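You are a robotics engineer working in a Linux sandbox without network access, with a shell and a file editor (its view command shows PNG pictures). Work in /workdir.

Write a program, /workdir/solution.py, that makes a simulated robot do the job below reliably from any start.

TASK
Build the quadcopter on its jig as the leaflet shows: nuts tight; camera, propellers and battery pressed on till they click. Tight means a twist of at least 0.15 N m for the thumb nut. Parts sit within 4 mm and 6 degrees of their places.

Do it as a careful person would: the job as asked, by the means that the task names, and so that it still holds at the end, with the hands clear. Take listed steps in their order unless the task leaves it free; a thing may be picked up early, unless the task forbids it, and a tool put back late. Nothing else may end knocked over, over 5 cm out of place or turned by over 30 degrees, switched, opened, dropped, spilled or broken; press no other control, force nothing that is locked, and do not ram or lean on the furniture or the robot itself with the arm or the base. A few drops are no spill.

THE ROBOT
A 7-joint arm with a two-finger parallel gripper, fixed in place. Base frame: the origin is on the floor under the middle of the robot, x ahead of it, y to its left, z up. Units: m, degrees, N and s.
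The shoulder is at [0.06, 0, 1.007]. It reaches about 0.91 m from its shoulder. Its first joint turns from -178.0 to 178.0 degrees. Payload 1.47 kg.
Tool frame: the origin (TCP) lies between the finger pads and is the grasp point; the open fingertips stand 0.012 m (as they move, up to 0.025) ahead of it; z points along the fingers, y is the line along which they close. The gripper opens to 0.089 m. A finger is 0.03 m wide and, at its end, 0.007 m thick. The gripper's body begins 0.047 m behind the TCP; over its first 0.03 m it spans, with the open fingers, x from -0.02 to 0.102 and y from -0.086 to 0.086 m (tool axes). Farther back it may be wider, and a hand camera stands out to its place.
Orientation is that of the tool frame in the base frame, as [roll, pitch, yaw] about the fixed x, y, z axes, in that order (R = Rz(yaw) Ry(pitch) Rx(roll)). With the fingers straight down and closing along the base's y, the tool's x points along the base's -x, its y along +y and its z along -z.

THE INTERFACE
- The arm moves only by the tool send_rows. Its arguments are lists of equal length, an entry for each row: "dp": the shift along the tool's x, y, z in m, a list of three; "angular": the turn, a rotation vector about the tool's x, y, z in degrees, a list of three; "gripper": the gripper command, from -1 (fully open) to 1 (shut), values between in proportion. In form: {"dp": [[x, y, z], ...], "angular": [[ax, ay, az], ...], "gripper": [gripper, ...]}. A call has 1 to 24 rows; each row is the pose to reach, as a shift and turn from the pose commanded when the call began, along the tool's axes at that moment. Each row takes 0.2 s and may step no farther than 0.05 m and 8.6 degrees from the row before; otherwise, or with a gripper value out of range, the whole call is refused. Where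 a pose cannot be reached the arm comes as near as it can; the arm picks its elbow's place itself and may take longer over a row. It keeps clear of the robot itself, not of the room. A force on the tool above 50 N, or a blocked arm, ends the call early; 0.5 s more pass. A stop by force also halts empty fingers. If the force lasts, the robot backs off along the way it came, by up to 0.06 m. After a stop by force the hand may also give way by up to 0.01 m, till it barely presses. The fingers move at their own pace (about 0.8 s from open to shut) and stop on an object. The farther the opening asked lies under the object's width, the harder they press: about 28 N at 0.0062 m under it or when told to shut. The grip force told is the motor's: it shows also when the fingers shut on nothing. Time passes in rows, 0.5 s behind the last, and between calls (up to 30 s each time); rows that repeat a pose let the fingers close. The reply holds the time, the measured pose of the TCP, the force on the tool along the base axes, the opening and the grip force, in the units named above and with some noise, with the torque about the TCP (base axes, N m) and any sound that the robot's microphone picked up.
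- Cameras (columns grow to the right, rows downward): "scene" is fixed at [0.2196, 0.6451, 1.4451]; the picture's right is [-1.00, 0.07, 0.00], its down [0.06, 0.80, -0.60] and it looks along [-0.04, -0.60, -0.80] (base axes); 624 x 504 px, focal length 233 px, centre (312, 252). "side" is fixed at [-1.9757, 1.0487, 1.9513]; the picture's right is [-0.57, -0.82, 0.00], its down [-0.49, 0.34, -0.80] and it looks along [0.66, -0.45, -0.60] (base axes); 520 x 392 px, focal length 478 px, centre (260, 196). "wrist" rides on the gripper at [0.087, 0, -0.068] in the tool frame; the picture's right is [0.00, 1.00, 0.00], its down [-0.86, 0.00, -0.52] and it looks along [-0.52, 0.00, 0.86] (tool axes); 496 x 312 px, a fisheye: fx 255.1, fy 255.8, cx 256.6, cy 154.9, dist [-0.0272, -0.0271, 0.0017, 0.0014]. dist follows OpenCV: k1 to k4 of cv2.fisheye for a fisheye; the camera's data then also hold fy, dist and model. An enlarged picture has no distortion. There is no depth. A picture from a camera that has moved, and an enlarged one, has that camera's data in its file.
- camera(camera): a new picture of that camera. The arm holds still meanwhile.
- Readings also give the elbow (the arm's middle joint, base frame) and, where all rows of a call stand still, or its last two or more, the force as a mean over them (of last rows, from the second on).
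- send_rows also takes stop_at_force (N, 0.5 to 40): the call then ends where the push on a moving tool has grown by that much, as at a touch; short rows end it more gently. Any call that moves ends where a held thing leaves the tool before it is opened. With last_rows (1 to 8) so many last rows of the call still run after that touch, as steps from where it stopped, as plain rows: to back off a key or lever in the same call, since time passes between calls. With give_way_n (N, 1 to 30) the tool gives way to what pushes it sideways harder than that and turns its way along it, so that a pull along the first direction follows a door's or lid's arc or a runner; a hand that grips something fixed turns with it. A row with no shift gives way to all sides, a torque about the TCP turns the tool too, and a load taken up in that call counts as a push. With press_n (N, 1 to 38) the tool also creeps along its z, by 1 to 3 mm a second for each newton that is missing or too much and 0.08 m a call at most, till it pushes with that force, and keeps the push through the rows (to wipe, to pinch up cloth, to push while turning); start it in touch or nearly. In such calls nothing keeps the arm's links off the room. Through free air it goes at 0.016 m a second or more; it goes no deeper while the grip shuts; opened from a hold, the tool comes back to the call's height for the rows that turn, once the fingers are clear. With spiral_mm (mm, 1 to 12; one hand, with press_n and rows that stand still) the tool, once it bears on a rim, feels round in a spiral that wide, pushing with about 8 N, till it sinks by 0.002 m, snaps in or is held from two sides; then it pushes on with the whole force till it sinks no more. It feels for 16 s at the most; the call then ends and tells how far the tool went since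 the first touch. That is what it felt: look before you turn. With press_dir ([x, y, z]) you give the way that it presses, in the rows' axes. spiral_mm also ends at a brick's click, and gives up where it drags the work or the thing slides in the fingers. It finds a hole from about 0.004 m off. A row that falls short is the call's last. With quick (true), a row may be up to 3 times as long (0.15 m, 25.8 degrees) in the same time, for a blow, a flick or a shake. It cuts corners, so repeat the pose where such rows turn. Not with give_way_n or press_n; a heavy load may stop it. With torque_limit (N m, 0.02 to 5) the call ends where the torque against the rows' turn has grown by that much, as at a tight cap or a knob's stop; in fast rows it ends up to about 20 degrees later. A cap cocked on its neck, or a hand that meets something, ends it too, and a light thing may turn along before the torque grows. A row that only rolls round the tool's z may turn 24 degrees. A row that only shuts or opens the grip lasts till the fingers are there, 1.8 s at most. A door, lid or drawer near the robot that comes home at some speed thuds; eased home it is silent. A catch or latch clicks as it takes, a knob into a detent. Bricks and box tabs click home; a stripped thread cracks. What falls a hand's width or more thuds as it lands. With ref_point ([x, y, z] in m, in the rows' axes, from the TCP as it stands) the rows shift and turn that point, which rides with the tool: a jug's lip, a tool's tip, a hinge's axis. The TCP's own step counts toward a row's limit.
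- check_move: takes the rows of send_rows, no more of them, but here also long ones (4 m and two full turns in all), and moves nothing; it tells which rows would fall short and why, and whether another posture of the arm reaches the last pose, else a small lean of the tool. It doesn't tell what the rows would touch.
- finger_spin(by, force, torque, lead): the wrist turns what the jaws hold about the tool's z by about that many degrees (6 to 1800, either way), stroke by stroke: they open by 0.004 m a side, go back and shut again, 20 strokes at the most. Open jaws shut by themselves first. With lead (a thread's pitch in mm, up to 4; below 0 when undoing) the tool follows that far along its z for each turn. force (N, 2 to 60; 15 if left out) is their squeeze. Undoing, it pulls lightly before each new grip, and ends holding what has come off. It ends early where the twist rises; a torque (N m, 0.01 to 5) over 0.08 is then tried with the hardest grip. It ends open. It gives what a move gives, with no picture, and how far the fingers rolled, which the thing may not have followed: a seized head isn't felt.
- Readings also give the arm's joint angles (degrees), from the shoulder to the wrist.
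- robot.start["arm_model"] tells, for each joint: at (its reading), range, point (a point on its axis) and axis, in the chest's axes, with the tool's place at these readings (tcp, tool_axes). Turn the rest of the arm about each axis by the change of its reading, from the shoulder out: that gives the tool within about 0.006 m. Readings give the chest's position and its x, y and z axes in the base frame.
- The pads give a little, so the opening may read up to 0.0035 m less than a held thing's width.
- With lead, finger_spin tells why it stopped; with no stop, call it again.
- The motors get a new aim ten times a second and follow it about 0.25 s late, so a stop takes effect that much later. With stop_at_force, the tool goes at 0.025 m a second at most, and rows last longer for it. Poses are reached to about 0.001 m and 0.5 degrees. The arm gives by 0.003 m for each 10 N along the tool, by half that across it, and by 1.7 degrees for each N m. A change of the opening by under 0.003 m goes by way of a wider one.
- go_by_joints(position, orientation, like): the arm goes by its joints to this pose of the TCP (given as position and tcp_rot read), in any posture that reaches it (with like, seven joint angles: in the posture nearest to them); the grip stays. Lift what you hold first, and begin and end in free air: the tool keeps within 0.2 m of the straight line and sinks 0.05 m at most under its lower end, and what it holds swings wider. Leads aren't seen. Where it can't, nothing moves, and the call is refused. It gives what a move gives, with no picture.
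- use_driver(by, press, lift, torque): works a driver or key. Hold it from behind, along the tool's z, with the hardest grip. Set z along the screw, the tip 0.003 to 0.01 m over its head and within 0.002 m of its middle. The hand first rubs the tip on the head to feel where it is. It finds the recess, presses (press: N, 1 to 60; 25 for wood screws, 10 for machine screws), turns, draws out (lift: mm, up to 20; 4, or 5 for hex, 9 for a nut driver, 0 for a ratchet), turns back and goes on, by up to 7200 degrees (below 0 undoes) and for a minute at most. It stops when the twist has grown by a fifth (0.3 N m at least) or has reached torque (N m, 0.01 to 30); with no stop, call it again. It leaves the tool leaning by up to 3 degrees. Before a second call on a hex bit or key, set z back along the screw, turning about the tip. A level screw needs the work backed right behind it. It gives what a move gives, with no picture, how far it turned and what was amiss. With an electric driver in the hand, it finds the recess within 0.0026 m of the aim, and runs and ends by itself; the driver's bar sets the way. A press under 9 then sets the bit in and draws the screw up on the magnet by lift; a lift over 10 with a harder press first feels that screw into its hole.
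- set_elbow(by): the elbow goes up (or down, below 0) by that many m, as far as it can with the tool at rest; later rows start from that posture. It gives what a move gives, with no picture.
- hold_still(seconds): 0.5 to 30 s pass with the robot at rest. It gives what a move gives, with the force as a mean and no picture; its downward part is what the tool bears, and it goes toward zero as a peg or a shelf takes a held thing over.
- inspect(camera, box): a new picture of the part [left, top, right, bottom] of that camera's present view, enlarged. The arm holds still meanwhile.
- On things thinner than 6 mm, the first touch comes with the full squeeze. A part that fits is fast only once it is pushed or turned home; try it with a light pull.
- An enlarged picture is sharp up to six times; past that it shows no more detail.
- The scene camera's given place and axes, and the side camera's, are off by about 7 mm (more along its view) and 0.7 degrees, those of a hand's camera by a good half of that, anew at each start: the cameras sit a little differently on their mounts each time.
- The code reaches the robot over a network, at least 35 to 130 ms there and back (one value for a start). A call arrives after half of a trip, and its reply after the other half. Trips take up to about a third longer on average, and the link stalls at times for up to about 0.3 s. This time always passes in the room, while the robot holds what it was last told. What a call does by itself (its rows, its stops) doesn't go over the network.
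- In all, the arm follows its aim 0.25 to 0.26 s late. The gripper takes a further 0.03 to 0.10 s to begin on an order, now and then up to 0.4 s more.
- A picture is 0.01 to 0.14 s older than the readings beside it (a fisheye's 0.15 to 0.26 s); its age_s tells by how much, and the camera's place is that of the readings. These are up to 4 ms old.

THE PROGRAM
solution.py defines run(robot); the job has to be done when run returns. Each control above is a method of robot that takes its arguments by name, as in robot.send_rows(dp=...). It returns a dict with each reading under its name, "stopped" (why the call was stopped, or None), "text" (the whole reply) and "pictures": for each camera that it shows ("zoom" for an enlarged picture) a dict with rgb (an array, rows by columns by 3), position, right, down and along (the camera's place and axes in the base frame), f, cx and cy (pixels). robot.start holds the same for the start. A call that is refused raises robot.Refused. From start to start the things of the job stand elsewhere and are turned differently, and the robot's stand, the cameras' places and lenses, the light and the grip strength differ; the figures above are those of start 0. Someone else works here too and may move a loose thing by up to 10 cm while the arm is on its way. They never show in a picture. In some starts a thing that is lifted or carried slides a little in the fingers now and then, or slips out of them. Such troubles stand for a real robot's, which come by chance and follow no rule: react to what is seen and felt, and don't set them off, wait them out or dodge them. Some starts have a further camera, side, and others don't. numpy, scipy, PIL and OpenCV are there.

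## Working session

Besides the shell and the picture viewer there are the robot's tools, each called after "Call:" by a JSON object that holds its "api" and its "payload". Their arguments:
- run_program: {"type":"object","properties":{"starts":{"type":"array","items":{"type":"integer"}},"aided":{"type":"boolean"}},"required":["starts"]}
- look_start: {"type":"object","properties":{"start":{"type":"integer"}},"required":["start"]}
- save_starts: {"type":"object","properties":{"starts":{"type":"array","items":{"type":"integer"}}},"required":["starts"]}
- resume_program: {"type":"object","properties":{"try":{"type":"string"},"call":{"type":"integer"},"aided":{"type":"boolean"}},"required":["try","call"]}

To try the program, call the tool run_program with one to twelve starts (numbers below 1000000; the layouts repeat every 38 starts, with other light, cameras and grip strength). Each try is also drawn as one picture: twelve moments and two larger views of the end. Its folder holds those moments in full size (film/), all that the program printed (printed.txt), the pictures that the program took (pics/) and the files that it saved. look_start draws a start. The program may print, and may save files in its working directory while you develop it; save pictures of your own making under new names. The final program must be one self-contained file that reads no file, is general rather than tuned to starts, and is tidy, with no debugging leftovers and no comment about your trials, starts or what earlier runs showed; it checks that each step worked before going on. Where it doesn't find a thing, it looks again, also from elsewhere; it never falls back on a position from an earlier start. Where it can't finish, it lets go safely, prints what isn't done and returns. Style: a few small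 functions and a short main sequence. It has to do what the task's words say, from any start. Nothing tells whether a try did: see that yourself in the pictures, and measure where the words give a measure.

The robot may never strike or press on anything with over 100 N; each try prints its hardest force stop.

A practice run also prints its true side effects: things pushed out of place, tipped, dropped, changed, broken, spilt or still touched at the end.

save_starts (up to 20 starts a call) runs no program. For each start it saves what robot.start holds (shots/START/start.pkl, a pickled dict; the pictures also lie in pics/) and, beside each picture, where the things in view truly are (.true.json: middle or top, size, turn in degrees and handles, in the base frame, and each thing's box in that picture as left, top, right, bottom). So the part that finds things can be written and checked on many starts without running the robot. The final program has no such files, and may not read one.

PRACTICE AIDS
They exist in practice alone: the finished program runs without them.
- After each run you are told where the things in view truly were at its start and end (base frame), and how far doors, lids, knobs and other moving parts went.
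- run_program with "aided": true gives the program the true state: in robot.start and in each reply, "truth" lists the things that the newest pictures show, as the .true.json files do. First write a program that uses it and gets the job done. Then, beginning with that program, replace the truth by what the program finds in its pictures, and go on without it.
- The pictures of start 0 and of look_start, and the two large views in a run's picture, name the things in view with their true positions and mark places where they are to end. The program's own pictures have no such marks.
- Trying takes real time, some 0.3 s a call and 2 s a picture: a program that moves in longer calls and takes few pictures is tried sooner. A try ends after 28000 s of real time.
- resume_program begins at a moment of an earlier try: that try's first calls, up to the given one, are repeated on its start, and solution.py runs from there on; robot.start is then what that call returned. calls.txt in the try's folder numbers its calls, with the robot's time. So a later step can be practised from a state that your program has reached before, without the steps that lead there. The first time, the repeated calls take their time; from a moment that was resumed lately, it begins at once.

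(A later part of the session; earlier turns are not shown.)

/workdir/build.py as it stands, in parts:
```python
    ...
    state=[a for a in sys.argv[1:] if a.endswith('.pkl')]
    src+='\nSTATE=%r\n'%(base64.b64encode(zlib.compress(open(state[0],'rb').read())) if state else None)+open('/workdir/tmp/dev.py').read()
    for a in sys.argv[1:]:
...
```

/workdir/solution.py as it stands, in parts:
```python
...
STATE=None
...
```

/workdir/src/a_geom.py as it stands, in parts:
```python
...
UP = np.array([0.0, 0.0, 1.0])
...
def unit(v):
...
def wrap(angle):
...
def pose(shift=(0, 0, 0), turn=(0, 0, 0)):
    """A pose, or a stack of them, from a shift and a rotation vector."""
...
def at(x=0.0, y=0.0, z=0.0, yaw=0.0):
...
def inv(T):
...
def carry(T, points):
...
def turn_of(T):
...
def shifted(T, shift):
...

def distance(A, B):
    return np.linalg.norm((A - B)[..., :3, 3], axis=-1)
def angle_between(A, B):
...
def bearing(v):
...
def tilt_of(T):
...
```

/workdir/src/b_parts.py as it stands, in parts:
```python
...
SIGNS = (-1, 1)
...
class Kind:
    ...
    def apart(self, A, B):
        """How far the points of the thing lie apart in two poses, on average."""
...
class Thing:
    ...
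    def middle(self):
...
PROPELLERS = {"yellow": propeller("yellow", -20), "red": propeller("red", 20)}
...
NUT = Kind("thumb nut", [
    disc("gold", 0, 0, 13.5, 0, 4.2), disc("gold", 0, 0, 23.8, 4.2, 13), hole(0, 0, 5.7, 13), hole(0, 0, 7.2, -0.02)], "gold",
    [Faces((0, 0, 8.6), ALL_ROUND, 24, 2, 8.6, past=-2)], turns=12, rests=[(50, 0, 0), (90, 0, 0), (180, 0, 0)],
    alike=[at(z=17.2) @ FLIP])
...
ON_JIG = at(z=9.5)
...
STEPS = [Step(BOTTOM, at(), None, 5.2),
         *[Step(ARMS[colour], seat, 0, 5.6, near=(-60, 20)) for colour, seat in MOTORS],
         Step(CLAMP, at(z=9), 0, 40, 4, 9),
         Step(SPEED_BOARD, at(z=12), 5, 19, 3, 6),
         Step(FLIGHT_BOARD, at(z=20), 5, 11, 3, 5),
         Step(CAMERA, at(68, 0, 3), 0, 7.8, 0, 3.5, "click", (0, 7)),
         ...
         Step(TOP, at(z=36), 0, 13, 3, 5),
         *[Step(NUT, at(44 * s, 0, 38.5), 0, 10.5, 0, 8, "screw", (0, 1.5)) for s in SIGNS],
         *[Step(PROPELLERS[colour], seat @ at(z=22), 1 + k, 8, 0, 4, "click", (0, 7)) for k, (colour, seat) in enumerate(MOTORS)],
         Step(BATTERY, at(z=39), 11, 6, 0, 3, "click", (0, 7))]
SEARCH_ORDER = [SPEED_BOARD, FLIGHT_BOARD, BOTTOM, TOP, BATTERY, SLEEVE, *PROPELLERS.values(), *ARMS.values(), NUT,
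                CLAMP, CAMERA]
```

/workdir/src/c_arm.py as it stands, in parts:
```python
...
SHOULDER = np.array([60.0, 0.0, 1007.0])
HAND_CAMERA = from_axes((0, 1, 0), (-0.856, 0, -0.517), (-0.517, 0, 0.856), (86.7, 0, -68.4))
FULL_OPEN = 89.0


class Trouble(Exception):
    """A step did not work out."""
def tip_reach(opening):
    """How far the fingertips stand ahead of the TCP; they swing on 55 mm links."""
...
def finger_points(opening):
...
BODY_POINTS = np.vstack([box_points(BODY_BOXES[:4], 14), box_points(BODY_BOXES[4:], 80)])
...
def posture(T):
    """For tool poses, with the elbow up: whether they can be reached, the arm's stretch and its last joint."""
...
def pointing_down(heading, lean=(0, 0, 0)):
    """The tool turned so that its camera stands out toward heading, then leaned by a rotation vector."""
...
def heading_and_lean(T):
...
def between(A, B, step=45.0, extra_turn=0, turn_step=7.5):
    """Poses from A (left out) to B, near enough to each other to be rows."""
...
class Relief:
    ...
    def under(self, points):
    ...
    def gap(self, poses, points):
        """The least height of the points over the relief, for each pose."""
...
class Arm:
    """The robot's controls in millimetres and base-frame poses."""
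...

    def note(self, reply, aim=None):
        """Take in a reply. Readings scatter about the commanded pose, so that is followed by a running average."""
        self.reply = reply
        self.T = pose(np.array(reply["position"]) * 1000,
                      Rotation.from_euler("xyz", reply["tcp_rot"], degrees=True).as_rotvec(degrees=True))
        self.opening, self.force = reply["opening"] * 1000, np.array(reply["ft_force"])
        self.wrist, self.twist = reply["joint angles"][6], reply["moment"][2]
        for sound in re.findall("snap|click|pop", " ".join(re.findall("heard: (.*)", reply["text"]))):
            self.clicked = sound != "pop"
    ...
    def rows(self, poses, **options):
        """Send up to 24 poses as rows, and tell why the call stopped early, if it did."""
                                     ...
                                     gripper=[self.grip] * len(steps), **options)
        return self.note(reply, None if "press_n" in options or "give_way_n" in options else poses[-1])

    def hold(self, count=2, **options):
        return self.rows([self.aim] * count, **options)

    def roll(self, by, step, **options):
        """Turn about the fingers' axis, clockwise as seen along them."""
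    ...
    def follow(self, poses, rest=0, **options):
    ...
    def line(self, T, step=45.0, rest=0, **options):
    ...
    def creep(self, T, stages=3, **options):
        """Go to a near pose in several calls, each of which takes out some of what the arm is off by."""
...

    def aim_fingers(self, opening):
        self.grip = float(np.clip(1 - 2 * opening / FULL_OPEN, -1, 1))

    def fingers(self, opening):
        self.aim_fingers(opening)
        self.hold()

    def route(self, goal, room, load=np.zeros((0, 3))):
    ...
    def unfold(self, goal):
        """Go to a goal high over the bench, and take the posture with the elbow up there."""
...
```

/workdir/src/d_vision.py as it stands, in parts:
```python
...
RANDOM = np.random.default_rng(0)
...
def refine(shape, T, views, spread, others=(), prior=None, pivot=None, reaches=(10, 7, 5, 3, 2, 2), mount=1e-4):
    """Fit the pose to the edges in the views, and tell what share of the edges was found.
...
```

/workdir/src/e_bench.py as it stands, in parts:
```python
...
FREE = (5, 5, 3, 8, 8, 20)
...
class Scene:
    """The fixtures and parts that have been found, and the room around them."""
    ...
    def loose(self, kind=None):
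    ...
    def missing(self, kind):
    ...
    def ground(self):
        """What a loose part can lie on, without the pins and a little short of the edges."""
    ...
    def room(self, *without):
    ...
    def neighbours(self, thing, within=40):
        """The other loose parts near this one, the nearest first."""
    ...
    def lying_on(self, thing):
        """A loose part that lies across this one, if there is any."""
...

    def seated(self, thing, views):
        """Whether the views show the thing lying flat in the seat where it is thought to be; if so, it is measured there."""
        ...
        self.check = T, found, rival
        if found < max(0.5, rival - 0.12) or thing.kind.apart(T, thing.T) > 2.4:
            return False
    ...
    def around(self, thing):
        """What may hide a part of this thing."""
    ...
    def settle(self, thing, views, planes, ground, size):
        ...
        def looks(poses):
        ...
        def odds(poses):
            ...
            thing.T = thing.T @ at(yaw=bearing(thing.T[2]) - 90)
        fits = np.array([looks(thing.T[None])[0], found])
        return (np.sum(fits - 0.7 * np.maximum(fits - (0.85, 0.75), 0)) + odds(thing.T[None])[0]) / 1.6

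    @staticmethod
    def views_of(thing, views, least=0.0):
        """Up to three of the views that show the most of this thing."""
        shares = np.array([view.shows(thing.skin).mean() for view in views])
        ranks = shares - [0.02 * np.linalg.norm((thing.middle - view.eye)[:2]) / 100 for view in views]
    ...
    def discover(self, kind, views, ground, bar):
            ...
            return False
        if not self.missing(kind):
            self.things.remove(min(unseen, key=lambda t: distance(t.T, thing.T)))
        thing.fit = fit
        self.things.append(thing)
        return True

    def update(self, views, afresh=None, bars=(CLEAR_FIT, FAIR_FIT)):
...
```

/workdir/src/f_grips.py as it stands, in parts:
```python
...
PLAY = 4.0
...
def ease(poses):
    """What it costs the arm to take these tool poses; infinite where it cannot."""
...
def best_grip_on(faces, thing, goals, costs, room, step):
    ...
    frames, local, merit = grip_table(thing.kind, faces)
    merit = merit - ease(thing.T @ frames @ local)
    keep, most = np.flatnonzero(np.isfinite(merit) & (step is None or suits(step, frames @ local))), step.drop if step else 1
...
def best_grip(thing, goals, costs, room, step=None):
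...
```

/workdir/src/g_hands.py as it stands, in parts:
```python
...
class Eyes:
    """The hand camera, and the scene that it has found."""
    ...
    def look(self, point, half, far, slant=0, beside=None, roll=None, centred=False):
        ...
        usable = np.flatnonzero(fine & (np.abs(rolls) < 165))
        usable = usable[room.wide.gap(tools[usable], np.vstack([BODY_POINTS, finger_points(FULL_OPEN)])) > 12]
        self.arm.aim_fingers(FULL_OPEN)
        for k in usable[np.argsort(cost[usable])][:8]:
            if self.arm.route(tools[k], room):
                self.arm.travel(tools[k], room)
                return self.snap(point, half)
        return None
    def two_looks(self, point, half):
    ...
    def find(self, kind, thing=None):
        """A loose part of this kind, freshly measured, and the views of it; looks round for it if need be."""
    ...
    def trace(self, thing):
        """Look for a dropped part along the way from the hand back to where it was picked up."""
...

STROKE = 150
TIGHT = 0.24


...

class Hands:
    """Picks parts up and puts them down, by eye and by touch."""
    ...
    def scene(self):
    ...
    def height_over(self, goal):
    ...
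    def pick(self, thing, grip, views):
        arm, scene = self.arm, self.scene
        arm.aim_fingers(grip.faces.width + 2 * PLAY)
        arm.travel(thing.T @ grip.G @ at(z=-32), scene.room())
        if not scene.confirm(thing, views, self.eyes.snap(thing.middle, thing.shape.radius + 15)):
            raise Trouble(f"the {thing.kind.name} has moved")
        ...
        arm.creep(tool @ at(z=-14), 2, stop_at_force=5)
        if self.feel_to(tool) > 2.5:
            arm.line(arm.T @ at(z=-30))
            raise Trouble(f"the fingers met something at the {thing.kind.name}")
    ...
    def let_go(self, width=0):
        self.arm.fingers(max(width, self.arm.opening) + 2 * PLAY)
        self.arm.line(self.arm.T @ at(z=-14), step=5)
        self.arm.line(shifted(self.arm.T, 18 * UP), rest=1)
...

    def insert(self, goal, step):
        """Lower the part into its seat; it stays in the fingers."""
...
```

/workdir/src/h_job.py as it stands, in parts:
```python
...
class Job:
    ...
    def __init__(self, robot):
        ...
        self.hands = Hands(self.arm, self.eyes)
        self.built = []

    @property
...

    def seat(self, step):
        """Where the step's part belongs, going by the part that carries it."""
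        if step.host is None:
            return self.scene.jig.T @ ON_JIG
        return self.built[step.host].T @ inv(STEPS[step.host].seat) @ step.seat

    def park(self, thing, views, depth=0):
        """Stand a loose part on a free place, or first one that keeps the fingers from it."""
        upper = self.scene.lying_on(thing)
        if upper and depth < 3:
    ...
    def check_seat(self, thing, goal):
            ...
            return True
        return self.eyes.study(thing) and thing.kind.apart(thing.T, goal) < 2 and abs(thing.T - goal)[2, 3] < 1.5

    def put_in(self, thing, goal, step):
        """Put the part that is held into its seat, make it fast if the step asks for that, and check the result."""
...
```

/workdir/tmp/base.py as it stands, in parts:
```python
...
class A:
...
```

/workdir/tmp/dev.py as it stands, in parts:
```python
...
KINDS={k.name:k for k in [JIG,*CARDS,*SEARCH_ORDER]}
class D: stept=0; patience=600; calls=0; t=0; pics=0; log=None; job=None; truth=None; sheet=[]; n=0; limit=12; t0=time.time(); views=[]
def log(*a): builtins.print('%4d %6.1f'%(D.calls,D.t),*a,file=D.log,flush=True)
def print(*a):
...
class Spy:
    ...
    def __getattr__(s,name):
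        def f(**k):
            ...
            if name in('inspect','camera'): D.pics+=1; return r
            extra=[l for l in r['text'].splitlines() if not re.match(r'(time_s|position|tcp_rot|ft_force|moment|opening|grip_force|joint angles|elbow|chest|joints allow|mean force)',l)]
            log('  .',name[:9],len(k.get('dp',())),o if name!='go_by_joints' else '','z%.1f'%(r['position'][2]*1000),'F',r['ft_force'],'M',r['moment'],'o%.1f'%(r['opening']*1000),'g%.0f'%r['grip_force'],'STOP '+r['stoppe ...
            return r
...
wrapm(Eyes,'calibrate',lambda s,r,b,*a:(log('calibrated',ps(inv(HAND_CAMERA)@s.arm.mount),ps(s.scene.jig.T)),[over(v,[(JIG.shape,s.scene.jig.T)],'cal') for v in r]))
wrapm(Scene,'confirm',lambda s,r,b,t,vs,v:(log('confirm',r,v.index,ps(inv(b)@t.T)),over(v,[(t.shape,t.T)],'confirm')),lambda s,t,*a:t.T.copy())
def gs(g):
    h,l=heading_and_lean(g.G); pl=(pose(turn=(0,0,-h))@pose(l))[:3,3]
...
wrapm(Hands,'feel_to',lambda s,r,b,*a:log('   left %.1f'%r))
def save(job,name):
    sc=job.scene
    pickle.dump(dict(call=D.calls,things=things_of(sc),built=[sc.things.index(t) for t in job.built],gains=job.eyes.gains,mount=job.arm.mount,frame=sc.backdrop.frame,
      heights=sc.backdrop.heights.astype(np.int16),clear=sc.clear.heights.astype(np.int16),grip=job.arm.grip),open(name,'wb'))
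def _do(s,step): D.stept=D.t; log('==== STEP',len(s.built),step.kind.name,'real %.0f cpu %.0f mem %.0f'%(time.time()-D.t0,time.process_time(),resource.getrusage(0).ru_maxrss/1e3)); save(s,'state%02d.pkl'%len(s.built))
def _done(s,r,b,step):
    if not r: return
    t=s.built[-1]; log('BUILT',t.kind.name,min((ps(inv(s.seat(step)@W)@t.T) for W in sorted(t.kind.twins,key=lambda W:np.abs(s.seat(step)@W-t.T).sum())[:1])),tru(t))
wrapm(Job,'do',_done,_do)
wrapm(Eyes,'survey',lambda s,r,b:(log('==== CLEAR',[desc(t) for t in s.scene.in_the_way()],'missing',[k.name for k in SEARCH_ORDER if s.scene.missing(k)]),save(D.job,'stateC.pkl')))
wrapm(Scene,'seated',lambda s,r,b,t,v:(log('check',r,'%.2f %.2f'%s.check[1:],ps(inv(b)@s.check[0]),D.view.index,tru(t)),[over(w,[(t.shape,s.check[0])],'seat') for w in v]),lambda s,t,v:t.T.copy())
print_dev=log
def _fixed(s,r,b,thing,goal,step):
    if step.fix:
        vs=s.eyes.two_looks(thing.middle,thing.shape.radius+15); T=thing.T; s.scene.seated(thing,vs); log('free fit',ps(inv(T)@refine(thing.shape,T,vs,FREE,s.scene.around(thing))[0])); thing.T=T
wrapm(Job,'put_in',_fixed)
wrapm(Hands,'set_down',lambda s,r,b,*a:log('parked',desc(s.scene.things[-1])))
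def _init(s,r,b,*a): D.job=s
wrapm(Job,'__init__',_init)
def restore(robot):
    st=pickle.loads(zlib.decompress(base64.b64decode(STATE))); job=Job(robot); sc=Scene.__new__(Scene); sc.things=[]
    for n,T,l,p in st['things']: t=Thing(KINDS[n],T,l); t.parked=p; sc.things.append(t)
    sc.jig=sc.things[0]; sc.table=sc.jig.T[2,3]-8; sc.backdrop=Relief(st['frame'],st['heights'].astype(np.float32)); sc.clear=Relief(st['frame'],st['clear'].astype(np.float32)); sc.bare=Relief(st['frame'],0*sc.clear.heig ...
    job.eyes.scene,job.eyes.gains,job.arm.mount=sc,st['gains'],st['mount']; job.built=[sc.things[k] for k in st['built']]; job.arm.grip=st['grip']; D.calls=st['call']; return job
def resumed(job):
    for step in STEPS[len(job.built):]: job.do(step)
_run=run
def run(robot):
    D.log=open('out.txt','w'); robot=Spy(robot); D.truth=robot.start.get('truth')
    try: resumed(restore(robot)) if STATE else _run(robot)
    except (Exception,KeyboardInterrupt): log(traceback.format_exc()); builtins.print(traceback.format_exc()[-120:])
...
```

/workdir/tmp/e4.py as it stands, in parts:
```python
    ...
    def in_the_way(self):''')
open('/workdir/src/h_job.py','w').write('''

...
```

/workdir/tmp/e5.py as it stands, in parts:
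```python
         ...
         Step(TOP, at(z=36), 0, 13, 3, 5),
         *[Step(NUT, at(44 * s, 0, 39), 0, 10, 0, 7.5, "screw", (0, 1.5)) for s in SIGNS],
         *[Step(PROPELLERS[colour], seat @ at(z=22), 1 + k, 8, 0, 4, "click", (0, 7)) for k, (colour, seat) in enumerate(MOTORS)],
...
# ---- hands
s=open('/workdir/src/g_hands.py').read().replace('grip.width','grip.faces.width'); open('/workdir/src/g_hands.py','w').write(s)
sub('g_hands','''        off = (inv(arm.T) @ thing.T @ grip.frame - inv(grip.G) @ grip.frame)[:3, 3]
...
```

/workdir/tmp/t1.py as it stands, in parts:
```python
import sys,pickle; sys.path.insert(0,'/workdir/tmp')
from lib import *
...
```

```bash
cd /workdir; cp -r src tmp/src017; cat > tmp/e1.py <<'E'
import sys; sys.path.insert(0,'/workdir/tmp')
from ed import *
# ---- arm
sub('c_arm','FULL_OPEN = 89.0\n','FULL_OPEN = 89.0\nNOTHING = np.zeros((0, 3))\n')
sub('c_arm','''        self.wrist, self.twist = reply["joint angles"][6], reply["moment"][2]
''','''        self.swivel, self.wrist, self.twist = reply["joint angles"][0], reply["joint angles"][6], reply["moment"][2]
''')
func('c_arm','down','')
sub('c_arm','\n\n\n    def note','\n\n    def note')
sub('c_arm','''        return self.note(reply, None if "press_n" in options or "give_way_n" in options else poses[-1])

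    def hold(self, count=2, **options):
        return self.rows([self.aim] * count, **options)
''','''        return self.note(reply, poses[-1])

    def relax(self):
        """Give way to what pushes and twists the tool, by as much as the arm is bent by it."""
        if np.linalg.norm(self.force) > 2:
            self.line(shifted(turned(self.aim, 1.7 * self.twist), self.force / (6.7, 6.7, 3.3)))
''')
sub('c_arm','''    def aim_fingers(self, opening):
        self.grip = float(np.clip(1 - 2 * opening / FULL_OPEN, -1, 1))

    def fingers(self, opening):
        self.aim_fingers(opening)
        self.hold()
''','''    def aim_fingers(self, opening):
        self.grip = float(np.clip(1 - 2 * opening / FULL_OPEN, -1, 1))

    def fingers(self, opening):
        self.aim_fingers(opening)
        self.rows([self.aim] * 2)
''')
func('c_arm','route','''
    def route(self, goal, room, load=NOTHING, opening=None):
        """The lowest free way to the goal, drawing back toward the middle of the bench if need be: its rise and its rest,
        on which the fingers may go to a new opening. None without one."""
        openings = set(np.linspace(self.opening, opening or self.opening, 3).round())
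        points = np.vstack([BODY_POINTS, load[::2], *[finger_points(width)[::2] for width in openings]])

        def raised(T, inward, height):
            T = shifted(T, (room.middle - T[:3, 3]) * [inward, inward, 0])
            return shifted(T, UP * max(0, room.middle[2] + height - carry(T, points)[:, 2].min()))

        for first, last in sorted(itertools.product((0, 0.15, 0.3, 0.6, 1), repeat=2), key=sum):
            for extra, height in itertools.product((0, -360, 360), (40, 55, 70, 90, 115)):
                A, B = raised(self.T, first, height), raised(goal, last, height)
                rise, rest = between(self.T, A), between(A, B, 45, extra) + between(B, goal)
                fine, stretch, rolls = posture(np.array(rise + rest))
                rolls = np.unwrap(rolls, period=360)
                rolls += 360 * round((self.wrist - rolls[0]) / 360)
                if (np.abs(rolls).max() < max(186, abs(rolls[0]) + 3) and stretch.max() < 645
                        and (fine | (stretch > 600))[2:].all()
                        and room.wide.gap(np.array([A, *between(A, B, 12, extra, 3)]), points).min() > 8
                        and all(room.near.gap(np.array(between(a, b, 6)), points).min() > -1
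                                for a, b, inward in ((self.T, A, first), (B, goal, last)) if inward)):
                    return rise, rest
        return None
''')
func('c_arm','travel','''
    def travel(self, goal, room, load=NOTHING, opening=None):
        """Go to the goal over whatever is in the way; the fingers change their opening only once they are clear."""
        if abs(self.swivel) > (160 if len(load) else 135):
            self.line(shifted(self.T, 110 * UP))
            self.unfold(shifted(pointing_down(bearing(room.middle - SHOULDER)), room.middle + 330 * UP))
        way = self.route(goal, room, load, opening)
        if not way:
            raise Trouble("there is no free way for the arm")
        rise, rest = way
        if opening:
            if abs(opening - self.opening) > 3 and distance(rise[-1], self.T) > 2:
                self.follow(rise)
            self.aim_fingers(opening)
            rise = rise[-1:]
        stopped = self.follow(rise + rest, rest=2)
        if stopped:
            raise Trouble(f"the arm did not get to its goal: {stopped}")
        elbow, wrist = np.array(self.reply["elbow"]) * 1000 - SHOULDER, carry(self.T, (0, 0, -247)) - SHOULDER
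        if abs(np.cross(unit(wrist * [1, 1, 0]), elbow)[2]) > 110 and abs(posture(self.T)[2]) < 165:
            self.note(self.robot.set_elbow(by=0.3))
            self.line(goal, rest=2)
''')
sub('a_geom','''def distance(A, B):''','''def turned(T, yaw):
    """The pose turned about the upright through its own origin, by one angle or by several."""
    return pose(T[:3, 3], np.multiply.outer(yaw, UP)) @ shifted(T, -T[:3, 3])


def distance(A, B):''')
sub('b_parts','at(44 * s, 0, 38.5)','at(44 * s, 0, 39)')
sub('b_parts','0, 10.5, 0, 8, "screw"','0, 10, 0, 7, "screw"')
# ---- bench
sub('e_bench','''        fits = np.array([looks(thing.T[None])[0], found])
        return (np.sum(fits - 0.7 * np.maximum(fits - (0.85, 0.75), 0)) + odds(thing.T[None])[0]) / 1.6
''','''        fits = np.array([looks(thing.T[None])[0], found])
        fit = (np.sum(fits - 0.7 * np.maximum(fits - (0.85, 0.75), 0)) + odds(thing.T[None])[0]) / 1.6
        if len(views) == 1:
            sight = views[0].eye - thing.middle
            thing.T = shifted(thing.T, sight / sight[2] * np.clip(-ground.gap(thing.T, points) - 0.5, 0, 6))
        return fit
''')
sub('e_bench','''        if not self.missing(kind):
            self.things.remove(min(unseen, key=lambda t: distance(t.T, thing.T)))
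''','''        if not self.missing(kind):
            moved = min(unseen, key=lambda t: distance(t.T, thing.T))
            if np.linalg.norm(moved.middle - thing.middle) > 130 or self.no_parking.under(thing.middle) > self.table + 1:
                return False
            self.things.remove(moved)
''')
sub('e_bench','def seated(self, thing, views):','def seated(self, thing, views, within=2.4):')
sub('e_bench','thing.kind.apart(T, thing.T) > 2.4:','thing.kind.apart(T, thing.T) > within:')
# ---- grips
sub('f_grips','merit = merit - ease(thing.T @ frames @ local)','merit = merit - ease(thing.T @ frames @ local) + RANDOM.random(len(merit)) * 0.2 * thing.tries')
# ---- eyes, hands
sub('g_hands','''        usable = usable[room.wide.gap(tools[usable], np.vstack([BODY_POINTS, finger_points(FULL_OPEN)])) > 12]
        self.arm.aim_fingers(FULL_OPEN)
        for k in usable[np.argsort(cost[usable])][:8]:
            if self.arm.route(tools[k], room):
                self.arm.travel(tools[k], room)
''','''        usable = usable[room.wide.gap(tools[usable], np.vstack([BODY_POINTS, finger_points(FULL_OPEN)])) > 12]
        for k in usable[np.argsort(cost[usable])][:8]:
            if self.arm.route(tools[k], room, opening=FULL_OPEN):
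                self.arm.travel(tools[k], room, opening=FULL_OPEN)
''')
sub('g_hands','''STROKE = 150
TIGHT = 0.24
''','''STROKE = 150  # the wrist turns a nut between minus and plus this angle
RUN_DOWN = 1800  # the turn that takes a nut from the start of its thread to just over the top plate
TIGHT = 0.24  # N m, with a margin for the noise of the readings
ROUND_NUT = 34
''')
func('g_hands','feel_to','''
    def feel_to(self, tool, force=4.0, step=1.6):
        """Go slowly to the tool pose or to a touch, and tell how much of the way is left."""
        self.arm.line(tool, step=step, stop_at_force=force)
        return (inv(self.arm.T) @ tool)[2, 3] / max(-tool[2, 2], 0.5)
''')
sub('g_hands','''        arm.aim_fingers(grip.faces.width + 2 * PLAY)
        arm.travel(thing.T @ grip.G @ at(z=-32), scene.room())
''','''        arm.travel(thing.T @ grip.G @ at(z=-32), scene.room(), opening=grip.faces.width + 2 * PLAY)
''')
sub('g_hands','''        if self.feel_to(tool) > 2.5:
''','''        if self.feel_to(tool @ at(z=0.8), 3) > 3.2:
''')
sub('g_hands','''        self.arm.fingers(max(width, self.arm.opening) + 2 * PLAY)
''','''        self.arm.relax()
        self.arm.fingers(max(width, self.arm.opening) + 2 * PLAY)
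''')
s=open('/workdir/src/g_hands.py').read()
s=s[:s.index('    def insert(self')]+'''    def rub(self, radius):
        """Slide the part round in a spiral under a light push, so that it drops past the edge that it has caught on."""
        arm, t = self.arm, np.linspace(0, 1, 23)[1:]
        arm.line(shifted(arm.aim, -1.4 * UP))
        way = radius * np.minimum(0.25 + 0.85 * t, 8 * (1 - t)) * np.exp(2j * np.pi * (3 * t + RANDOM.random()))
        poses = turned(arm.aim, 0.7 * RANDOM.choice(SIGNS) * np.sin(4 * np.pi * t))
        arm.follow(shifted(poses, np.column_stack([way.real, way.imag, 0 * t])), stop_at_force=5)
        arm.force[2] = 0
        arm.relax()

    def lower(self, goal, step):
        """Let the part down its guides by touch, and tell whether it has got to its seat."""
        radius = 1.6
        for _ in range(8):
            left = self.height_over(goal) - (self.grip.drop or -1.5)
            if left > 0:
                self.feel_to(shifted(self.arm.aim, -left * UP), 3, 0.6)
            self.check_hold()
            height = self.height_over(goal)
            if height <= max(step.snug, self.grip.drop + 2):
                return np.linalg.norm((self.part @ self.grip.frame - goal @ self.grip.frame)[:2, 3]) < 3.5
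            if radius > 3.2:
                break
            on_top = height > step.guided - 2
            self.rub(radius if on_top else 1.6)
            radius += 0.7 * on_top
        return False

    def insert(self, goal, step):
        """Take the part into its seat; it stays in the fingers."""
        arm, name = self.arm, step.kind.name
        slid = self.bring(goal, step.guided + 7)
        for _ in range(2):
            if slid > (1.5 if step.kind.shape.radius < 20 else 5):
                raise Trouble(f"the {name} slid in the fingers")
            tool = goal @ inv(self.held)
            arm.line(shifted(tool, (step.guided + 7) * UP), rest=1, stop_at_force=4)
            arm.creep(shifted(tool, (step.guided + 2) * UP), stop_at_force=4)
            if self.lower(goal, step):
                return
            arm.relax()
            arm.line(shifted(arm.aim, (step.guided + 7 - self.height_over(goal)) * UP), step=2, rest=2)
            slid = self.measure_held()
        raise Trouble(f"the {name} does not go into its seat")

    def press_home(self, goal):
        """Press the part on till it clicks and let go; if it has not clicked then, press on it with the shut fingertips."""
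        arm, top = self.arm, carry(goal, (0, 0, self.thing.shape.high[2] + tip_reach(0)))
        for force in 9, 14:
            if not arm.clicked:
                self.feel_to(shifted(arm.T, -(4 + force / 3) * UP), force)
        self.let_go()
        for force in 10, 17, 25:
            if not arm.clicked:
                tool = shifted(pointing_down(bearing(arm.T[:3, 0])), top)
                arm.fingers(0)
                arm.line(shifted(tool, 7 * UP), step=5, stop_at_force=4)
                self.feel_to(shifted(tool, -(3 + force / 3) * UP), force, 1)
                arm.line(shifted(tool, 15 * UP), step=4)

    def wound_back(self, poses, tools):
        """Of these poses, the one at whose tool pose the wrist has a whole stroke ahead of it."""
        return poses[np.argmin(np.abs(posture(tools)[2] + STROKE))]

    def go_to_nut(self, seat):
        tools = nut_grip(seat, np.arange(0, 360, 5))
        tool = self.wound_back(tools, tools)
        self.arm.travel(shifted(tool, 22 * UP), self.scene.room(), opening=ROUND_NUT)
        if self.feel_to(tool, step=2.5) > 3:
            self.arm.line(shifted(tool, 30 * UP))
            raise Trouble("the fingers met something at a nut")

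    def take_nut(self, seat, wrist):
        """Let go of the nut, turn the wrist to this angle, and take the nut again."""
        arm = self.arm
        arm.fingers(ROUND_NUT)
        arm.roll(wrist - arm.wrist, 23)
        arm.line(nut_grip(seat, bearing(arm.T[:3, 0])), step=3, rest=1)
        arm.fingers(0)

    def turn_nut(self, by, step, twist):
        """Turn the nut on under a light push, by this much or up to this twist, and tell how far it went."""
        arm, wrist = self.arm, self.arm.wrist
        arm.line(shifted(arm.aim, -np.clip(1.2 - arm.force[2] / 3.3, 0, 1.5) * UP))
        return arm.wrist - wrist if arm.roll(by, step, torque_limit=twist) else by

    def run_down(self, seat):
        """Run the nut that is held down its post, till it stands just over the top plate, and let go."""
        left = RUN_DOWN
        for stroke in range(9):
            if left > 30:
                if stroke:
                    self.take_nut(seat, -STROKE)
                left -= self.turn_nut(min(STROKE - self.arm.wrist, left), 23, 0.2)
        self.let_go()

    def run_up(self, seat):
        """Unscrew a nut till it lies loose on its post."""
        self.go_to_nut(seat)
        for _ in range(9):
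            self.take_nut(seat, STROKE)
            self.arm.roll(-STROKE - self.arm.wrist, 23)
        self.let_go()

    def tighten(self, seat):
        """Turn a nut on till it resists right after a fresh grip, and tell whether it was that tight already."""
        self.go_to_nut(seat)
        for stroke in range(8):
            self.take_nut(seat, -STROKE)
            if self.turn_nut(min(STROKE - self.arm.wrist, 300), 13, max(TIGHT - 0.007 * stroke, 0.2)) < 45:
                self.let_go()
                return stroke == 0
        self.let_go()
        raise Trouble("a nut does not get tight")
'''
s=s.replace('''class Hands:''','''def nut_grip(seat, heading):
    """The tool's pose round a nut that is at its seat, or a few threads over it."""
    return shifted(pointing_down(heading), carry(seat, (0, 0, 6.8 + tip_reach(24))))


class Hands:''')
s=s.replace('''    def wound_back(self, poses, tools):
        """Of these poses, the one at whose tool pose the wrist has a whole stroke ahead of it."""
        return poses[np.argmin(np.abs(posture(tools)[2] + STROKE))]

''','').replace('''def nut_grip(''','''def wound_back(tool):
    """The turn about the upright that leaves the wrist a whole stroke to go from this tool pose."""
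    return 5 * np.argmin(np.abs(posture(turned(tool, np.arange(0, 360, 5)))[2] + STROKE))


def nut_grip(''').replace('''        tools = nut_grip(seat, np.arange(0, 360, 5))
        tool = self.wound_back(tools, tools)
''','''        tool = nut_grip(seat, wound_back(nut_grip(seat, 0)))
''')
open('/workdir/src/g_hands.py','w').write(s)
# ---- job
sub('h_job','''        self.built = []
''','''        self.built, self.shaken = {}, False
''')
func('h_job','seat','''
    def seat(self, step):
        """Where the step's part belongs, going by the part that carries it."""
        frame = self.scene.jig.T @ ON_JIG
        if step.host is None:
            return frame
        host, back = self.built[step.host], inv(STEPS[step.host].seat)
        return min(host.T @ host.kind.twins @ back, key=lambda T: angle_between(T, frame)) @ step.seat
''')
s=open('/workdir/src/h_job.py').read()
s=s[:s.index('    def put_in(self')]+'''    def check_frame(self):
        """Measure the bottom plate and the arms anew while they lie open; what has left its seat counts as loose again."""
        for number in sorted(self.built) if len(self.built) <= FRAME else ():
            thing = self.built[number]
            thing.loose = True
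            if 0 in self.built and self.check_seat(thing, self.seat(STEPS[number])):
                thing.loose = False
            else:
                del self.built[number]
        self.shaken = False
        return True

    def put_in(self, thing, goal, step):
        """Put the part that is held into its seat, make it fast if the step asks for that, and check the result."""
        self.arm.clicked, self.shaken = False, True
        if step.fix == "screw":
            goal = turned(goal, wound_back(goal @ inv(self.hands.held)))
        self.hands.insert(goal, step)
        if step.fix == "screw":
            self.hands.run_down(goal)
        elif step.fix == "click":
            self.hands.press_home(goal)
        else:
            self.hands.let_go()
        thing.T = goal
        self.scene.things.append(thing)
        if not (self.arm.clicked if step.fix == "click" else self.check_seat(thing, goal)):
            if step.fix == "screw":
                self.hands.run_up(goal)
            raise Trouble(f"the {thing.kind.name} is not in its seat")
        thing.loose = self.shaken = False

    def fit(self, step):
        """Bring the step's part to its seat and return it, or only make it easier to get at."""
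        if step.kind in PROPELLERS.values():
            motor = self.built[step.host]
            self.scene.seated(motor, self.eyes.two_looks(carry(motor.T, (-10, 0, 15)), 45), 5)
        thing, views = self.eyes.find(step.kind)
        goals = self.seat(step) @ step.kind.twins
        grip = best_grip(thing, goals, np.zeros(len(goals)), self.scene.room(thing), step)
        thing.tries += 1
        for other in self.scene.neighbours(thing, 25) if thing.tries % 3 == 0 else ():
            return self.park(*self.eyes.find(other.kind, other))
        if self.scene.lying_on(thing) or not grip or (grip.merit < 0.2 and not thing.parked):
            self.park(thing, views)
            thing.tries -= 1
            return None
        self.hands.pick(thing, grip, views)
        self.put_in(thing, grip.goal, step)
        return thing

    def recover(self):
        """After a mishap, put down what is still held, look for what was dropped, and check what may have been moved."""
        if self.hands.thing:
            self.hands.set_down()
        if self.hands.dropped:
            thing, self.hands.dropped = self.hands.dropped, None
            self.eyes.trace(thing)
        if self.shaken:
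            self.check_frame()

    def advance(self):
        """Have one go at the first step that is not done, and tell whether it is done now."""
        self.recover()
        number = min(set(range(len(STEPS))) - set(self.built))
        self.clear_jig(STEPS[number])
        thing = self.fit(STEPS[number])
        if thing:
            self.built[number], self.shaken = thing, len(self.built) + 1 == FRAME
        return bool(thing)

    def build(self, count):
        """Work through the leaflet till this many parts are fitted, and tell whether they are."""
        for _ in range(count + 10):
            if len(self.built) < count and not self.keep_trying(self.advance, 14):
                break
        return len(self.built) == count

    def tighten_nuts(self):
        """Tighten the nuts by turns, so that the stack stays level, till one is found tight again."""
        seats = [thing.T for thing in self.built.values() if thing.kind is NUT]
        return any(self.hands.tighten(seats[turn % 2]) and turn > 1 for turn in range(1, 7))

    def keep_trying(self, action, count):
        """Repeat the action till it tells that it has worked, this many times at the most."""
        for _ in range(count):
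            try:
                if action():
                    return True
            except (Trouble, self.arm.robot.Refused) as trouble:
                print(trouble)
        return False

    def withdraw(self):
        """Lower whatever is still held till it touches, let go, and take the hand clear."""
        if self.hands.thing:
            self.hands.feel_to(shifted(self.arm.T, -150 * UP), 3)
            self.hands.let_go()
        self.arm.line(shifted(self.arm.T, 90 * UP), rest=2)
        return True


def run(robot):
    job = Job(robot)
    tight = job.keep_trying(job.eyes.survey, 3) and job.build(STACK) and job.keep_trying(job.tighten_nuts, 3)
    if tight:
        job.build(len(STEPS))
    job.keep_trying(job.withdraw, 2)
    undone = [step.kind.name for number, step in enumerate(STEPS) if number not in job.built]
    if undone:
        print("not done:", ", ".join(undone + ["tightening the nuts"] * (not tight)))
'''
open('/workdir/src/h_job.py','w').write(s)
sub('b_parts','SEARCH_ORDER = [','FRAME, STACK = 5, 14  # how many steps there are up to the last arm, and up to the last nut\nSEARCH_ORDER = [')
E
python tmp/e1.py; grep -n 'hold(\|\.down\|aim_fingers' src/*.py; for s in 0 6 10 11; do tmp/lg 017_start$s | awk '/STEP 12/{p=1} /STEP 14/{p=0} p' | grep check; done
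```

```text
src/c_arm.py:213:    def aim_fingers(self, opening):
src/c_arm.py:217:        self.aim_fingers(opening)
src/c_arm.py:257:            self.aim_fingers(opening)
src/g_hands.py:227:    def check_hold(self):
src/g_hands.py:256:            self.check_hold()
src/g_hands.py:305:            self.check_hold()
 604  974.5 check True 0.62 0.64 [ 0.09 -0.19 -0.5 ] [-0.  -0.   0.2] 122 TRUE d[ 0.4 -0.2 -0.4] t0
 748 1197.7 check True 0.57 0.56 [ 0.93  0.05 -1.01] [-0.   0.   0.4] 153 
 652 1079.0 check True 0.63 0.64 [-0.14 -0.57  0.19] [0. 0. 0.] 132 TRUE d[-0.  -0.1 -0.4] t0
 999 1446.9 check True 0.56 0.57 [ 0.01 -0.29  1.78] [ 0.  -0.   0.4] 138 TRUE d[  0.2  -0.4 -19.4] t1
 788 1213.9 check True 0.65 0.66 [ 0.05 -0.12 -0.82] [-0.  -0.  -0.4] 161 
```

```bash
cd /workdir; cat > tmp/e2.py <<'E'
import sys; sys.path.insert(0,'/workdir/tmp')
from ed import *
sub('g_hands','        arm.force[2] = 0\n','')
sub('e_bench','max(0.5, rival - 0.12)','max(0.45, rival - 0.12)')
sub('h_job','abs(thing.T - goal)[2, 3] < 1.5','abs(thing.T - goal)[2, 3] < 1.8')
sub('f_grips','0.2 * thing.tries','0.2 * max(thing.tries - 1, 0)')
sub('h_job','''        grip = best_grip(thing, goals, np.zeros(len(goals)), self.scene.room(thing), step)
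        thing.tries += 1
        for other in self.scene.neighbours(thing, 25) if thing.tries % 3 == 0 else ():
            return self.park(*self.eyes.find(other.kind, other))
''','''        thing.tries += 1
        crowd = self.scene.neighbours(thing, 25)
        if crowd and thing.tries % 3 == 0:
            return self.park(*self.eyes.find(crowd[0].kind, crowd[0]))
        grip = best_grip(thing, goals, np.zeros(len(goals)), self.scene.room(thing), step)
''')
sub('h_job','''        self.shaken = False
        return True
''','''        self.shaken = False
''')
d='/workdir/tmp/dev.py'
sub(d,"'z%.1f'%(r['position'][2]*1000),","'z%.1f'%(r['position'][2]*1000),'j%.0f,%.0f,%.0f'%tuple(r['joint angles'][k] for k in (0,1,6)),")
s=open(d).read()
a=s.index('def save(job,name)'); b=s.index("wrapm(Eyes,'survey'")
s=s[:a]+'''def save(job,name):
    sc=job.scene
    pickle.dump(dict(call=D.calls,things=things_of(sc),gains=job.eyes.gains,mount=job.arm.mount,frame=sc.backdrop.frame,
      heights=sc.backdrop.heights.astype(np.int16),clear=sc.clear.heights.astype(np.int16),grip=job.arm.grip),open(name,'wb'))
D.seen=set()
def _do(s):
    n=min(set(range(len(STEPS)))-set(s.built))
    if n not in D.seen: D.seen.add(n); D.stept=D.t; log('==== STEP',n,STEPS[n].kind.name,'real %.0f cpu %.0f mem %.0f'%(time.time()-D.t0,time.process_time(),resource.getrusage(0).ru_maxrss/1e3)); save(s,'state%02d.pkl'%n)
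def _done(s,r,b):
    if not r: return
    n,t=list(s.built.items())[-1]; step=STEPS[n]; log('BUILT',t.kind.name,min((ps(inv(s.seat(step)@W)@t.T) for W in sorted(t.kind.twins,key=lambda W:np.abs(s.seat(step)@W-t.T).sum())[:1])),tru(t))
wrapm(Job,'advance',_done,_do)
wrapm(Job,'check_frame',lambda s,r,b:log('frame',sorted(s.built)))
wrapm(Hands,'turn_nut',lambda s,r,b,by,*a:log('turned %.0f of %.0f'%(r,by),a,'M %.2f'%s.arm.twist))
wrapm(Hands,'tighten',lambda s,r,b,*a:log('TIGHT',r),lambda s,*a:setattr(D,'stept',D.t))
wrapm(Hands,'rub',lambda s,r,b,*a:log('rub',a,(s.arm.T-b)[:3,3].round(1)),lambda s,*a:s.arm.T)
wrapm(Hands,'lower',lambda s,r,b,goal,step:log('lowered',r,'%.1f'%s.height_over(goal)))
wrapm(Arm,'unfold',lambda s,r,b,*a:log('UNFOLD',b,s.reply['joint angles']),lambda s,*a:s.reply['joint angles'])
def _final(s):
    if not s.scene or s.hands.thing or len(s.built)<14: return
    try:
        for k in (12,13):
            t=s.built[k]; vs=s.eyes.two_looks(t.middle,40); log('final nut',ps(inv(s.seat(STEPS[k]))@shifted(s.seat(STEPS[k]),(refine(t.shape,t.T,vs,FREE,s.scene.around(t))[0]-s.seat(STEPS[k]))[:3,3])),tru(t))
        for v in s.eyes.two_looks(carry(s.scene.jig.T,(0,0,30)),135): over(v,[],'end'); log('end picture',v.index)
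    except Trouble as e: log(e)
wrapm(Job,'withdraw',None,_final)
'''+s[b:]
s=s.replace("lambda s,r,b,t,v:(log('check'","lambda s,r,b,t,v,*a:(log('check',t.kind.name").replace("lambda s,t,v:t.T.copy())\nprint_dev","lambda s,t,*a:t.T.copy())\nprint_dev")
a=s.index('print_dev=log'); b=s.index("wrapm(Hands,'set_down'"); s=s[:a]+s[b:]
a=s.index('def restore('); b=s.index('_run=run'); s=s[:a]+s[b:]
s=s.replace('resumed(restore(robot)) if STATE else _run(robot)','_run(robot)').replace('D.limit=12','D.limit=16').replace('limit=12','limit=16').replace('patience=600','patience=750')
open(d,'w').write(s)
E
python tmp/e2.py; python build.py
cat > tmp/fake.py <<'E'
"""kinematic smoke test of the job logic, with vision stubbed"""
import sys,pickle,random; sys.path.insert(0,'/workdir/tmp')
from lib import *
random.seed(int(sys.argv[2])); P=float(sys.argv[3])
class Fake:
    class Refused(Exception): pass
    def __init__(s):
        s.start=start(0); s.T=shifted(pointing_down(0),(420,0,1000)); s.o=89; s.n=0; s.t=0; s.j1=0; s.w=0; s.total=0
    def reply(s,stopped=None,text=''):
        s.n+=1; r=posture(s.T)[2]; s.w=s.w+wrap(r-s.w)
        return {'position':s.T[:3,3]/1000,'tcp_rot':Rotation.from_matrix(s.T[:3,:3]).as_euler('xyz',degrees=True),'opening':s.o/1000,'ft_force':[0,0,3.0*(random.random()<.1)],'moment':[0,0,0],
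          'joint angles':[170 if random.random()<.01 else 0,0,0,0,0,0,s.w],'text':text,'stopped':stopped,'elbow':[.06,0,1.3]}
    def send_rows(s,dp,angular,gripper,**k):
        assert 1<=len(dp)<=24,len(dp); A=s.T; prev=np.eye(4); s.t+=.5+.2*len(dp); stop=None
        for d,a in zip(dp,angular):
            R=pose(np.array(d)*1000,a); lim=24 if not np.any(d) and not np.any(a[:2]) else 8.6
            assert distance(R,prev)<=50 and angle_between(R,prev)<=lim,(distance(R,prev),angle_between(R,prev)); prev=R; s.T=A@R; s.w=s.w+wrap(posture(s.T)[2]-s.w)
            if 'stop_at_force' in k and random.random()<P/5: stop='touch'; break
            if k.get('torque_limit',0)>.205 and random.random()<.3: stop='torque'; break
        s.o=max((1-gripper[-1])/2*89,WIDTH[0] if gripper[-1]==1 else 0)
        return s.reply(stop,'heard: snap' if k.get('stop_at_force',0)>8 and random.random()<.4 else '')
    def go_by_joints(s,position,orientation,like): s.T=pose(np.array(position)*1000,Rotation.from_euler('xyz',orientation,degrees=True).as_rotvec(degrees=True)); s.w=posture(s.T)[2]; return s.reply()
    def set_elbow(s,by): return s.reply()
WIDTH=[0]
_pick=Hands.pick
def pick(s,t,g,v): WIDTH[0]=g.faces.width; print('pick',t.kind.name,gs(g)); return _pick(s,t,g,v)
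Hands.pick=pick
class V: 
    def __init__(s,T): s.eye=(T@HAND_CAMERA)[:3,3]
Eyes.snap=lambda s,*a,**k:V(s.arm.T)
def survey(s): s.scene=state(sys.argv[1]); s.arm.note(s.arm.robot.reply()); return True
Eyes.survey=survey; Scene.update=lambda *a,**k:None; Scene.confirm=lambda *a:random.random()>P; Scene.seated=lambda *a:random.random()>P
Eyes.study=lambda s,t:s.two_looks(t.middle,t.shape.radius+42)
Hands.measure_held=lambda s:0
r=Fake(); run(r); print('calls',r.n,'time',r.t)
E
python tmp/fake.py 017_start10 1 0.0 | tail -32; python tmp/fake.py 017_start4 2 0.12 | grep -v ^pick | tail -30
```

```text
2044 lines
pick red motor arm w14 m1.06 drop0.0 pitch0 roll0 tip[-46.   0.   0.]
pick yellow motor arm w14 m1.05 drop0.0 pitch0 roll0 tip[-46.   0.   0.]
pick clamp plate w44 m0.88 drop0.0 pitch0 roll0 tip[0.  0.  0.2]
pick speed controller w41 m1.29 drop1.0 pitch0 roll0 tip[ 0.  0. -1.]
pick flight controller w41 m1.30 drop1.0 pitch0 roll0 tip[ 0.  0. -1.]
pick camera w27 m-0.53 drop0.8 pitch28 roll0 tip[ 4.5 -2.9  7.1]
pick camera w19 m1.34 drop0.0 pitch0 roll0 tip[0. 0. 9.]
pick sleeve w12 m1.34 drop0.0 pitch0 roll0 tip[0. 0. 1.]
pick sleeve w12 m0.93 drop9.7 pitch0 roll0 tip[0.  0.  1.4]
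pick top plate w42 m1.18 drop0.0 pitch-6 roll-0 tip[-0.6  0.  -4. ]
pick thumb nut w24 m-0.08 drop0.0 pitch-20 roll0 tip[ 0.2 -0.2  7.9]
pick thumb nut w24 m1.18 drop0.0 pitch0 roll0 tip[0.  0.  6.3]
pick thumb nut w24 m1.09 drop0.0 pitch0 roll0 tip[0.  0.  6.3]
pick yellow propeller w14 m1.20 drop0.0 pitch0 roll0 tip[0.  0.  1.8]
the fingers cannot get at the red propeller
pick red propeller w14 m1.19 drop0.0 pitch0 roll0 tip[0.  0.  1.8]
the fingers cannot get at the red propeller
the fingers cannot get at the red propeller
the fingers cannot get at the red propeller
the fingers cannot get at the red propeller
the fingers cannot get at the red propeller
the fingers cannot get at the red propeller
the fingers cannot get at the red propeller
the fingers cannot get at the red propeller
the fingers cannot get at the red propeller
the fingers cannot get at the red propeller
the fingers cannot get at the red propeller
the fingers cannot get at the red propeller
the fingers cannot get at the red propeller
the fingers cannot get at the red propeller
not done: red propeller, yellow propeller, battery
calls 637 time 1210.1000000000004
the yellow motor arm has moved
the clamp plate has moved
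the fingers met something at the camera
there is no free way for the arm
there is no free way for the arm
there is no free way for the arm
there is no free way for the arm
the fingers met something at the yellow propeller
the yellow propeller is not in its seat
the fingers met something at the red propeller
the red propeller is not in its seat
calls 706 time 1357.3000000000022
```

```bash
cd /workdir; tmp/lg 017_start10 | awk '$1>=1058 && $1<=1075' | cut -c1-140; cat > tmp/t1.py <<'E'
import sys,pickle; sys.path.insert(0,'/workdir/tmp')
from lib import *
sc=state('017_start10')
for t in sc.loose(PROPELLERS['red']): print(carry(inv(sc.jig.T),t.middle),t.middle,tilt_of(t.T),turn_of(inv(sc.jig.T)@t.T),[o.kind.name for o in sc.neighbours(t)], np.linalg.norm((t.middle-SHOULDER)[:2]))
E
python tmp/t1.py; python tmp/fake.py 017_start4 2 0.12 | grep -B3 -A2 'no free' | cut -c1-100
```

```text
1062 1547.5 check True 0.76 0.76 [-0.43  1.93  1.28] [-0. -0.  0.] 150 TRUE d[-0.3 -0.1  1.3] t1
1062 1547.5 free fit [-0.44  1.88  1.33] [-0.5 -0.1  0. ]
1062 1547.5 BUILT red propeller [-0.  0.  0.] [ 0. -0.  0.] TRUE d[-0.6  1.8  1.3] t1
1062 1547.5 ==== STEP 16 red propeller real 3012 cpu 83 mem 490
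1066 1555.5 find red propeller fit1.04 at[-234. -279.   -4.] t0 TRUE d[ 0.2 -0.1  0. ] t0 [151, 152]
1066 1555.5 !! the fingers cannot get at the red propeller
1070 1566.5 find red propeller fit1.04 at[-234. -279.   -2.] t1 TRUE d[ 0.6  0.6 -1.4] t0 [153, 154]
1070 1566.5 pick red propeller w14 m-1.58 drop1.0 pitch12 roll-15 tip[-12.2   0.1   7.1] to [  20. -212.   -3.]
1073 1576.2 confirm True 155 [ 0.09 -0.1  -0.11] [-0.3 -0.1  0.1]
[-234.23 -279.26   -3.74] [430.73 691.93 744.05] 0.27038219710527023 [  0.26   0.23 124.29] [] 784.9908863461302
[ 183.21 -111.54   -3.55] [254.79 277.89 744.37] 0.9217547342772789 [  0.6   -0.73 -57.61] ['yellow propeller'] 339.3624274290284
pick top plate w42 m1.32 drop0.0 pitch0 roll0 tip[ 0.  0. -4.]
pick thumb nut w24 m1.14 drop0.0 pitch0 roll0 tip[0.  0.  6.3]
pick thumb nut w24 m1.10 drop0.0 pitch0 roll0 tip[0.  0.  6.3]
there is no free way for the arm
pick thumb nut w24 m1.23 drop0.0 pitch0 roll0 tip[0.  0.  6.3]
there is no free way for the arm
pick thumb nut w24 m1.30 drop0.0 pitch0 roll0 tip[0.  0.  6.3]
there is no free way for the arm
pick thumb nut w24 m1.54 drop0.0 pitch0 roll0 tip[0.  0.  6.3]
there is no free way for the arm
pick thumb nut w24 m1.86 drop0.0 pitch0 roll0 tip[0.  0.  6.3]
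pick yellow propeller w14 m1.20 drop0.0 pitch0 roll0 tip[0.  0.  1.8]
```

```bash
cd /workdir; cat > tmp/t2.py <<'E'
src=open('/workdir/tmp/fake.py').read().replace("r=Fake(); run(r)","""
_route=Arm.route
def route(s,goal,room,load=NOTHING,opening=None):
    r=_route(s,goal,room,load,opening)
    if not r and len(load):
        print('NOWAY',s.T[:3,3],heading_and_lean(s.T),s.wrist,posture(s.T),'goal',goal[:3,3],heading_and_lean(goal),posture(goal))
        for e in (0,-360,360):
            f,st,ro=posture(np.array(between(shifted(s.T,60*UP),shifted(goal,40*UP),45,e))); print(e,f.all(),st.min(),st.max(),np.unwrap(ro,period=360)[[0,-1]],np.abs(np.unwrap(ro,period=360)).max())
        sys.exit()
    return r
Arm.route=route
r=Fake(); run(r)""")
exec(src)
E
python tmp/t2.py 017_start4 2 0.12 | tail -5;  tmp/lg 017_start7 | awk '$1>=84 && $1<=104' | cut -c1-140
```

```text
pick red propeller w14 m1.58 drop0.0 pitch0 roll0 tip[0.  0.  1.8]
pick yellow propeller w14 m1.36 drop0.0 pitch0 roll0 tip[0.  0.  1.8]
pick battery w30 m-0.37 drop1.0 pitch-55 roll0 tip[-0.6  0.  12.4]
pick battery w30 m1.34 drop0.0 pitch0 roll0 tip[0. 0. 6.]
calls 706 time 1357.3000000000022
  84  159.4 parked red motor arm fit0.96 at[  -4. -236.   12.] t0 TRUE d[-0.3  0.5  0.3] t0
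  88  166.2    + found battery fit0.78 at[165.  27.   2.] t3 
  88  166.2    - lost battery fit0.97 at[113.  50.   9.] t13 
  88  166.2 find yellow propeller fit1.00 at[112. -41.  -1.] t29 TRUE d[-0.  -0.5 -0.5] t30 [36, 37]
  88  166.2 pick yellow propeller w14 m-1.68 drop0.0 pitch6 roll25 tip[12.3  0.6  1.8] to [175. -57.  -6.]
  90  171.9 confirm True 38 [ 0.02 -0.01  0.17] [-0.3  0.2  0. ]
  93  176.9    left 0.0
  95  179.6 !! the arm did not get to its goal: there is no free way
  97  185.1 held 39 0.95  | 0.57 d[-0.6  0.3 -0.7] r[ 0.2 -2.4  0.7] | 0.80 d[-3.5  0.4  1.9] r[-4.5 -4.9  0.7] TRUE d[-0.4  0.1 -0.1] t8
  98  188.0    left 4.1
 101  191.3 parked yellow propeller fit1.00 at[176. -56.  -4.] t0 TRUE d[-0.1  0.1 -0.4] t0
```

```bash
cd /workdir; sed -i 's/if not r and len(load):/if not r and (len(load) or (opening or 0)<80):/' tmp/t2.py; sed -i "s/        sys.exit()/        pts=np.vstack([BODY_POINTS,finger_points(89)]); print([(h,room.wide.gap(shifted(s.T,h*UP),pts),room.wide.gap(shifted(goal,h*UP),pts),room.wide.gap(shifted(goal,h*UP),finger_points(89)),room.wide.gap(shifted(goal,h*UP),finger_points(32))) for h in (0,40,80)]); sys.exit()/" tmp/t2.py; python tmp/t2.py 017_start4 2 0.12 | tail -5
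```

```text
NOWAY [ 427.55 -467.02  840.43] (np.float64(-179.99994834308035), array([ 0.,  4., -0.])) 131.28429515002406 (np.True_, np.float64(535.7122580068923), np.float64(131.28429515002406)) goal [ 427.12 -517.01  809.09] (np.float64(179.09564427177068), array([-4.09,  9.09,  0.  ])) (np.True_, np.float64(570.365295779022), np.float64(135.38348570948074))
0 True 560.858507207851 575.0828840903768 [132.59 134.46] 134.46405845141211
-360 True 548.6920277078832 575.0828840903768 [138.21 494.46] 494.46405845141214
360 True 548.7021689664888 575.0828840903768 [ 123.36 -225.54] 225.53594154858783
[(0, np.float32(67.48802), np.float32(-1386.495), np.float32(-1386.495), np.float32(24.254578)), (40, np.float32(107.48802), np.float32(-1346.495), np.float32(-1346.495), np.float32(64.25458)), (80, np.float32(147.48802), np.float32(-1306.495), np.float32(-1306.495), np.float32(104.25458))]
```

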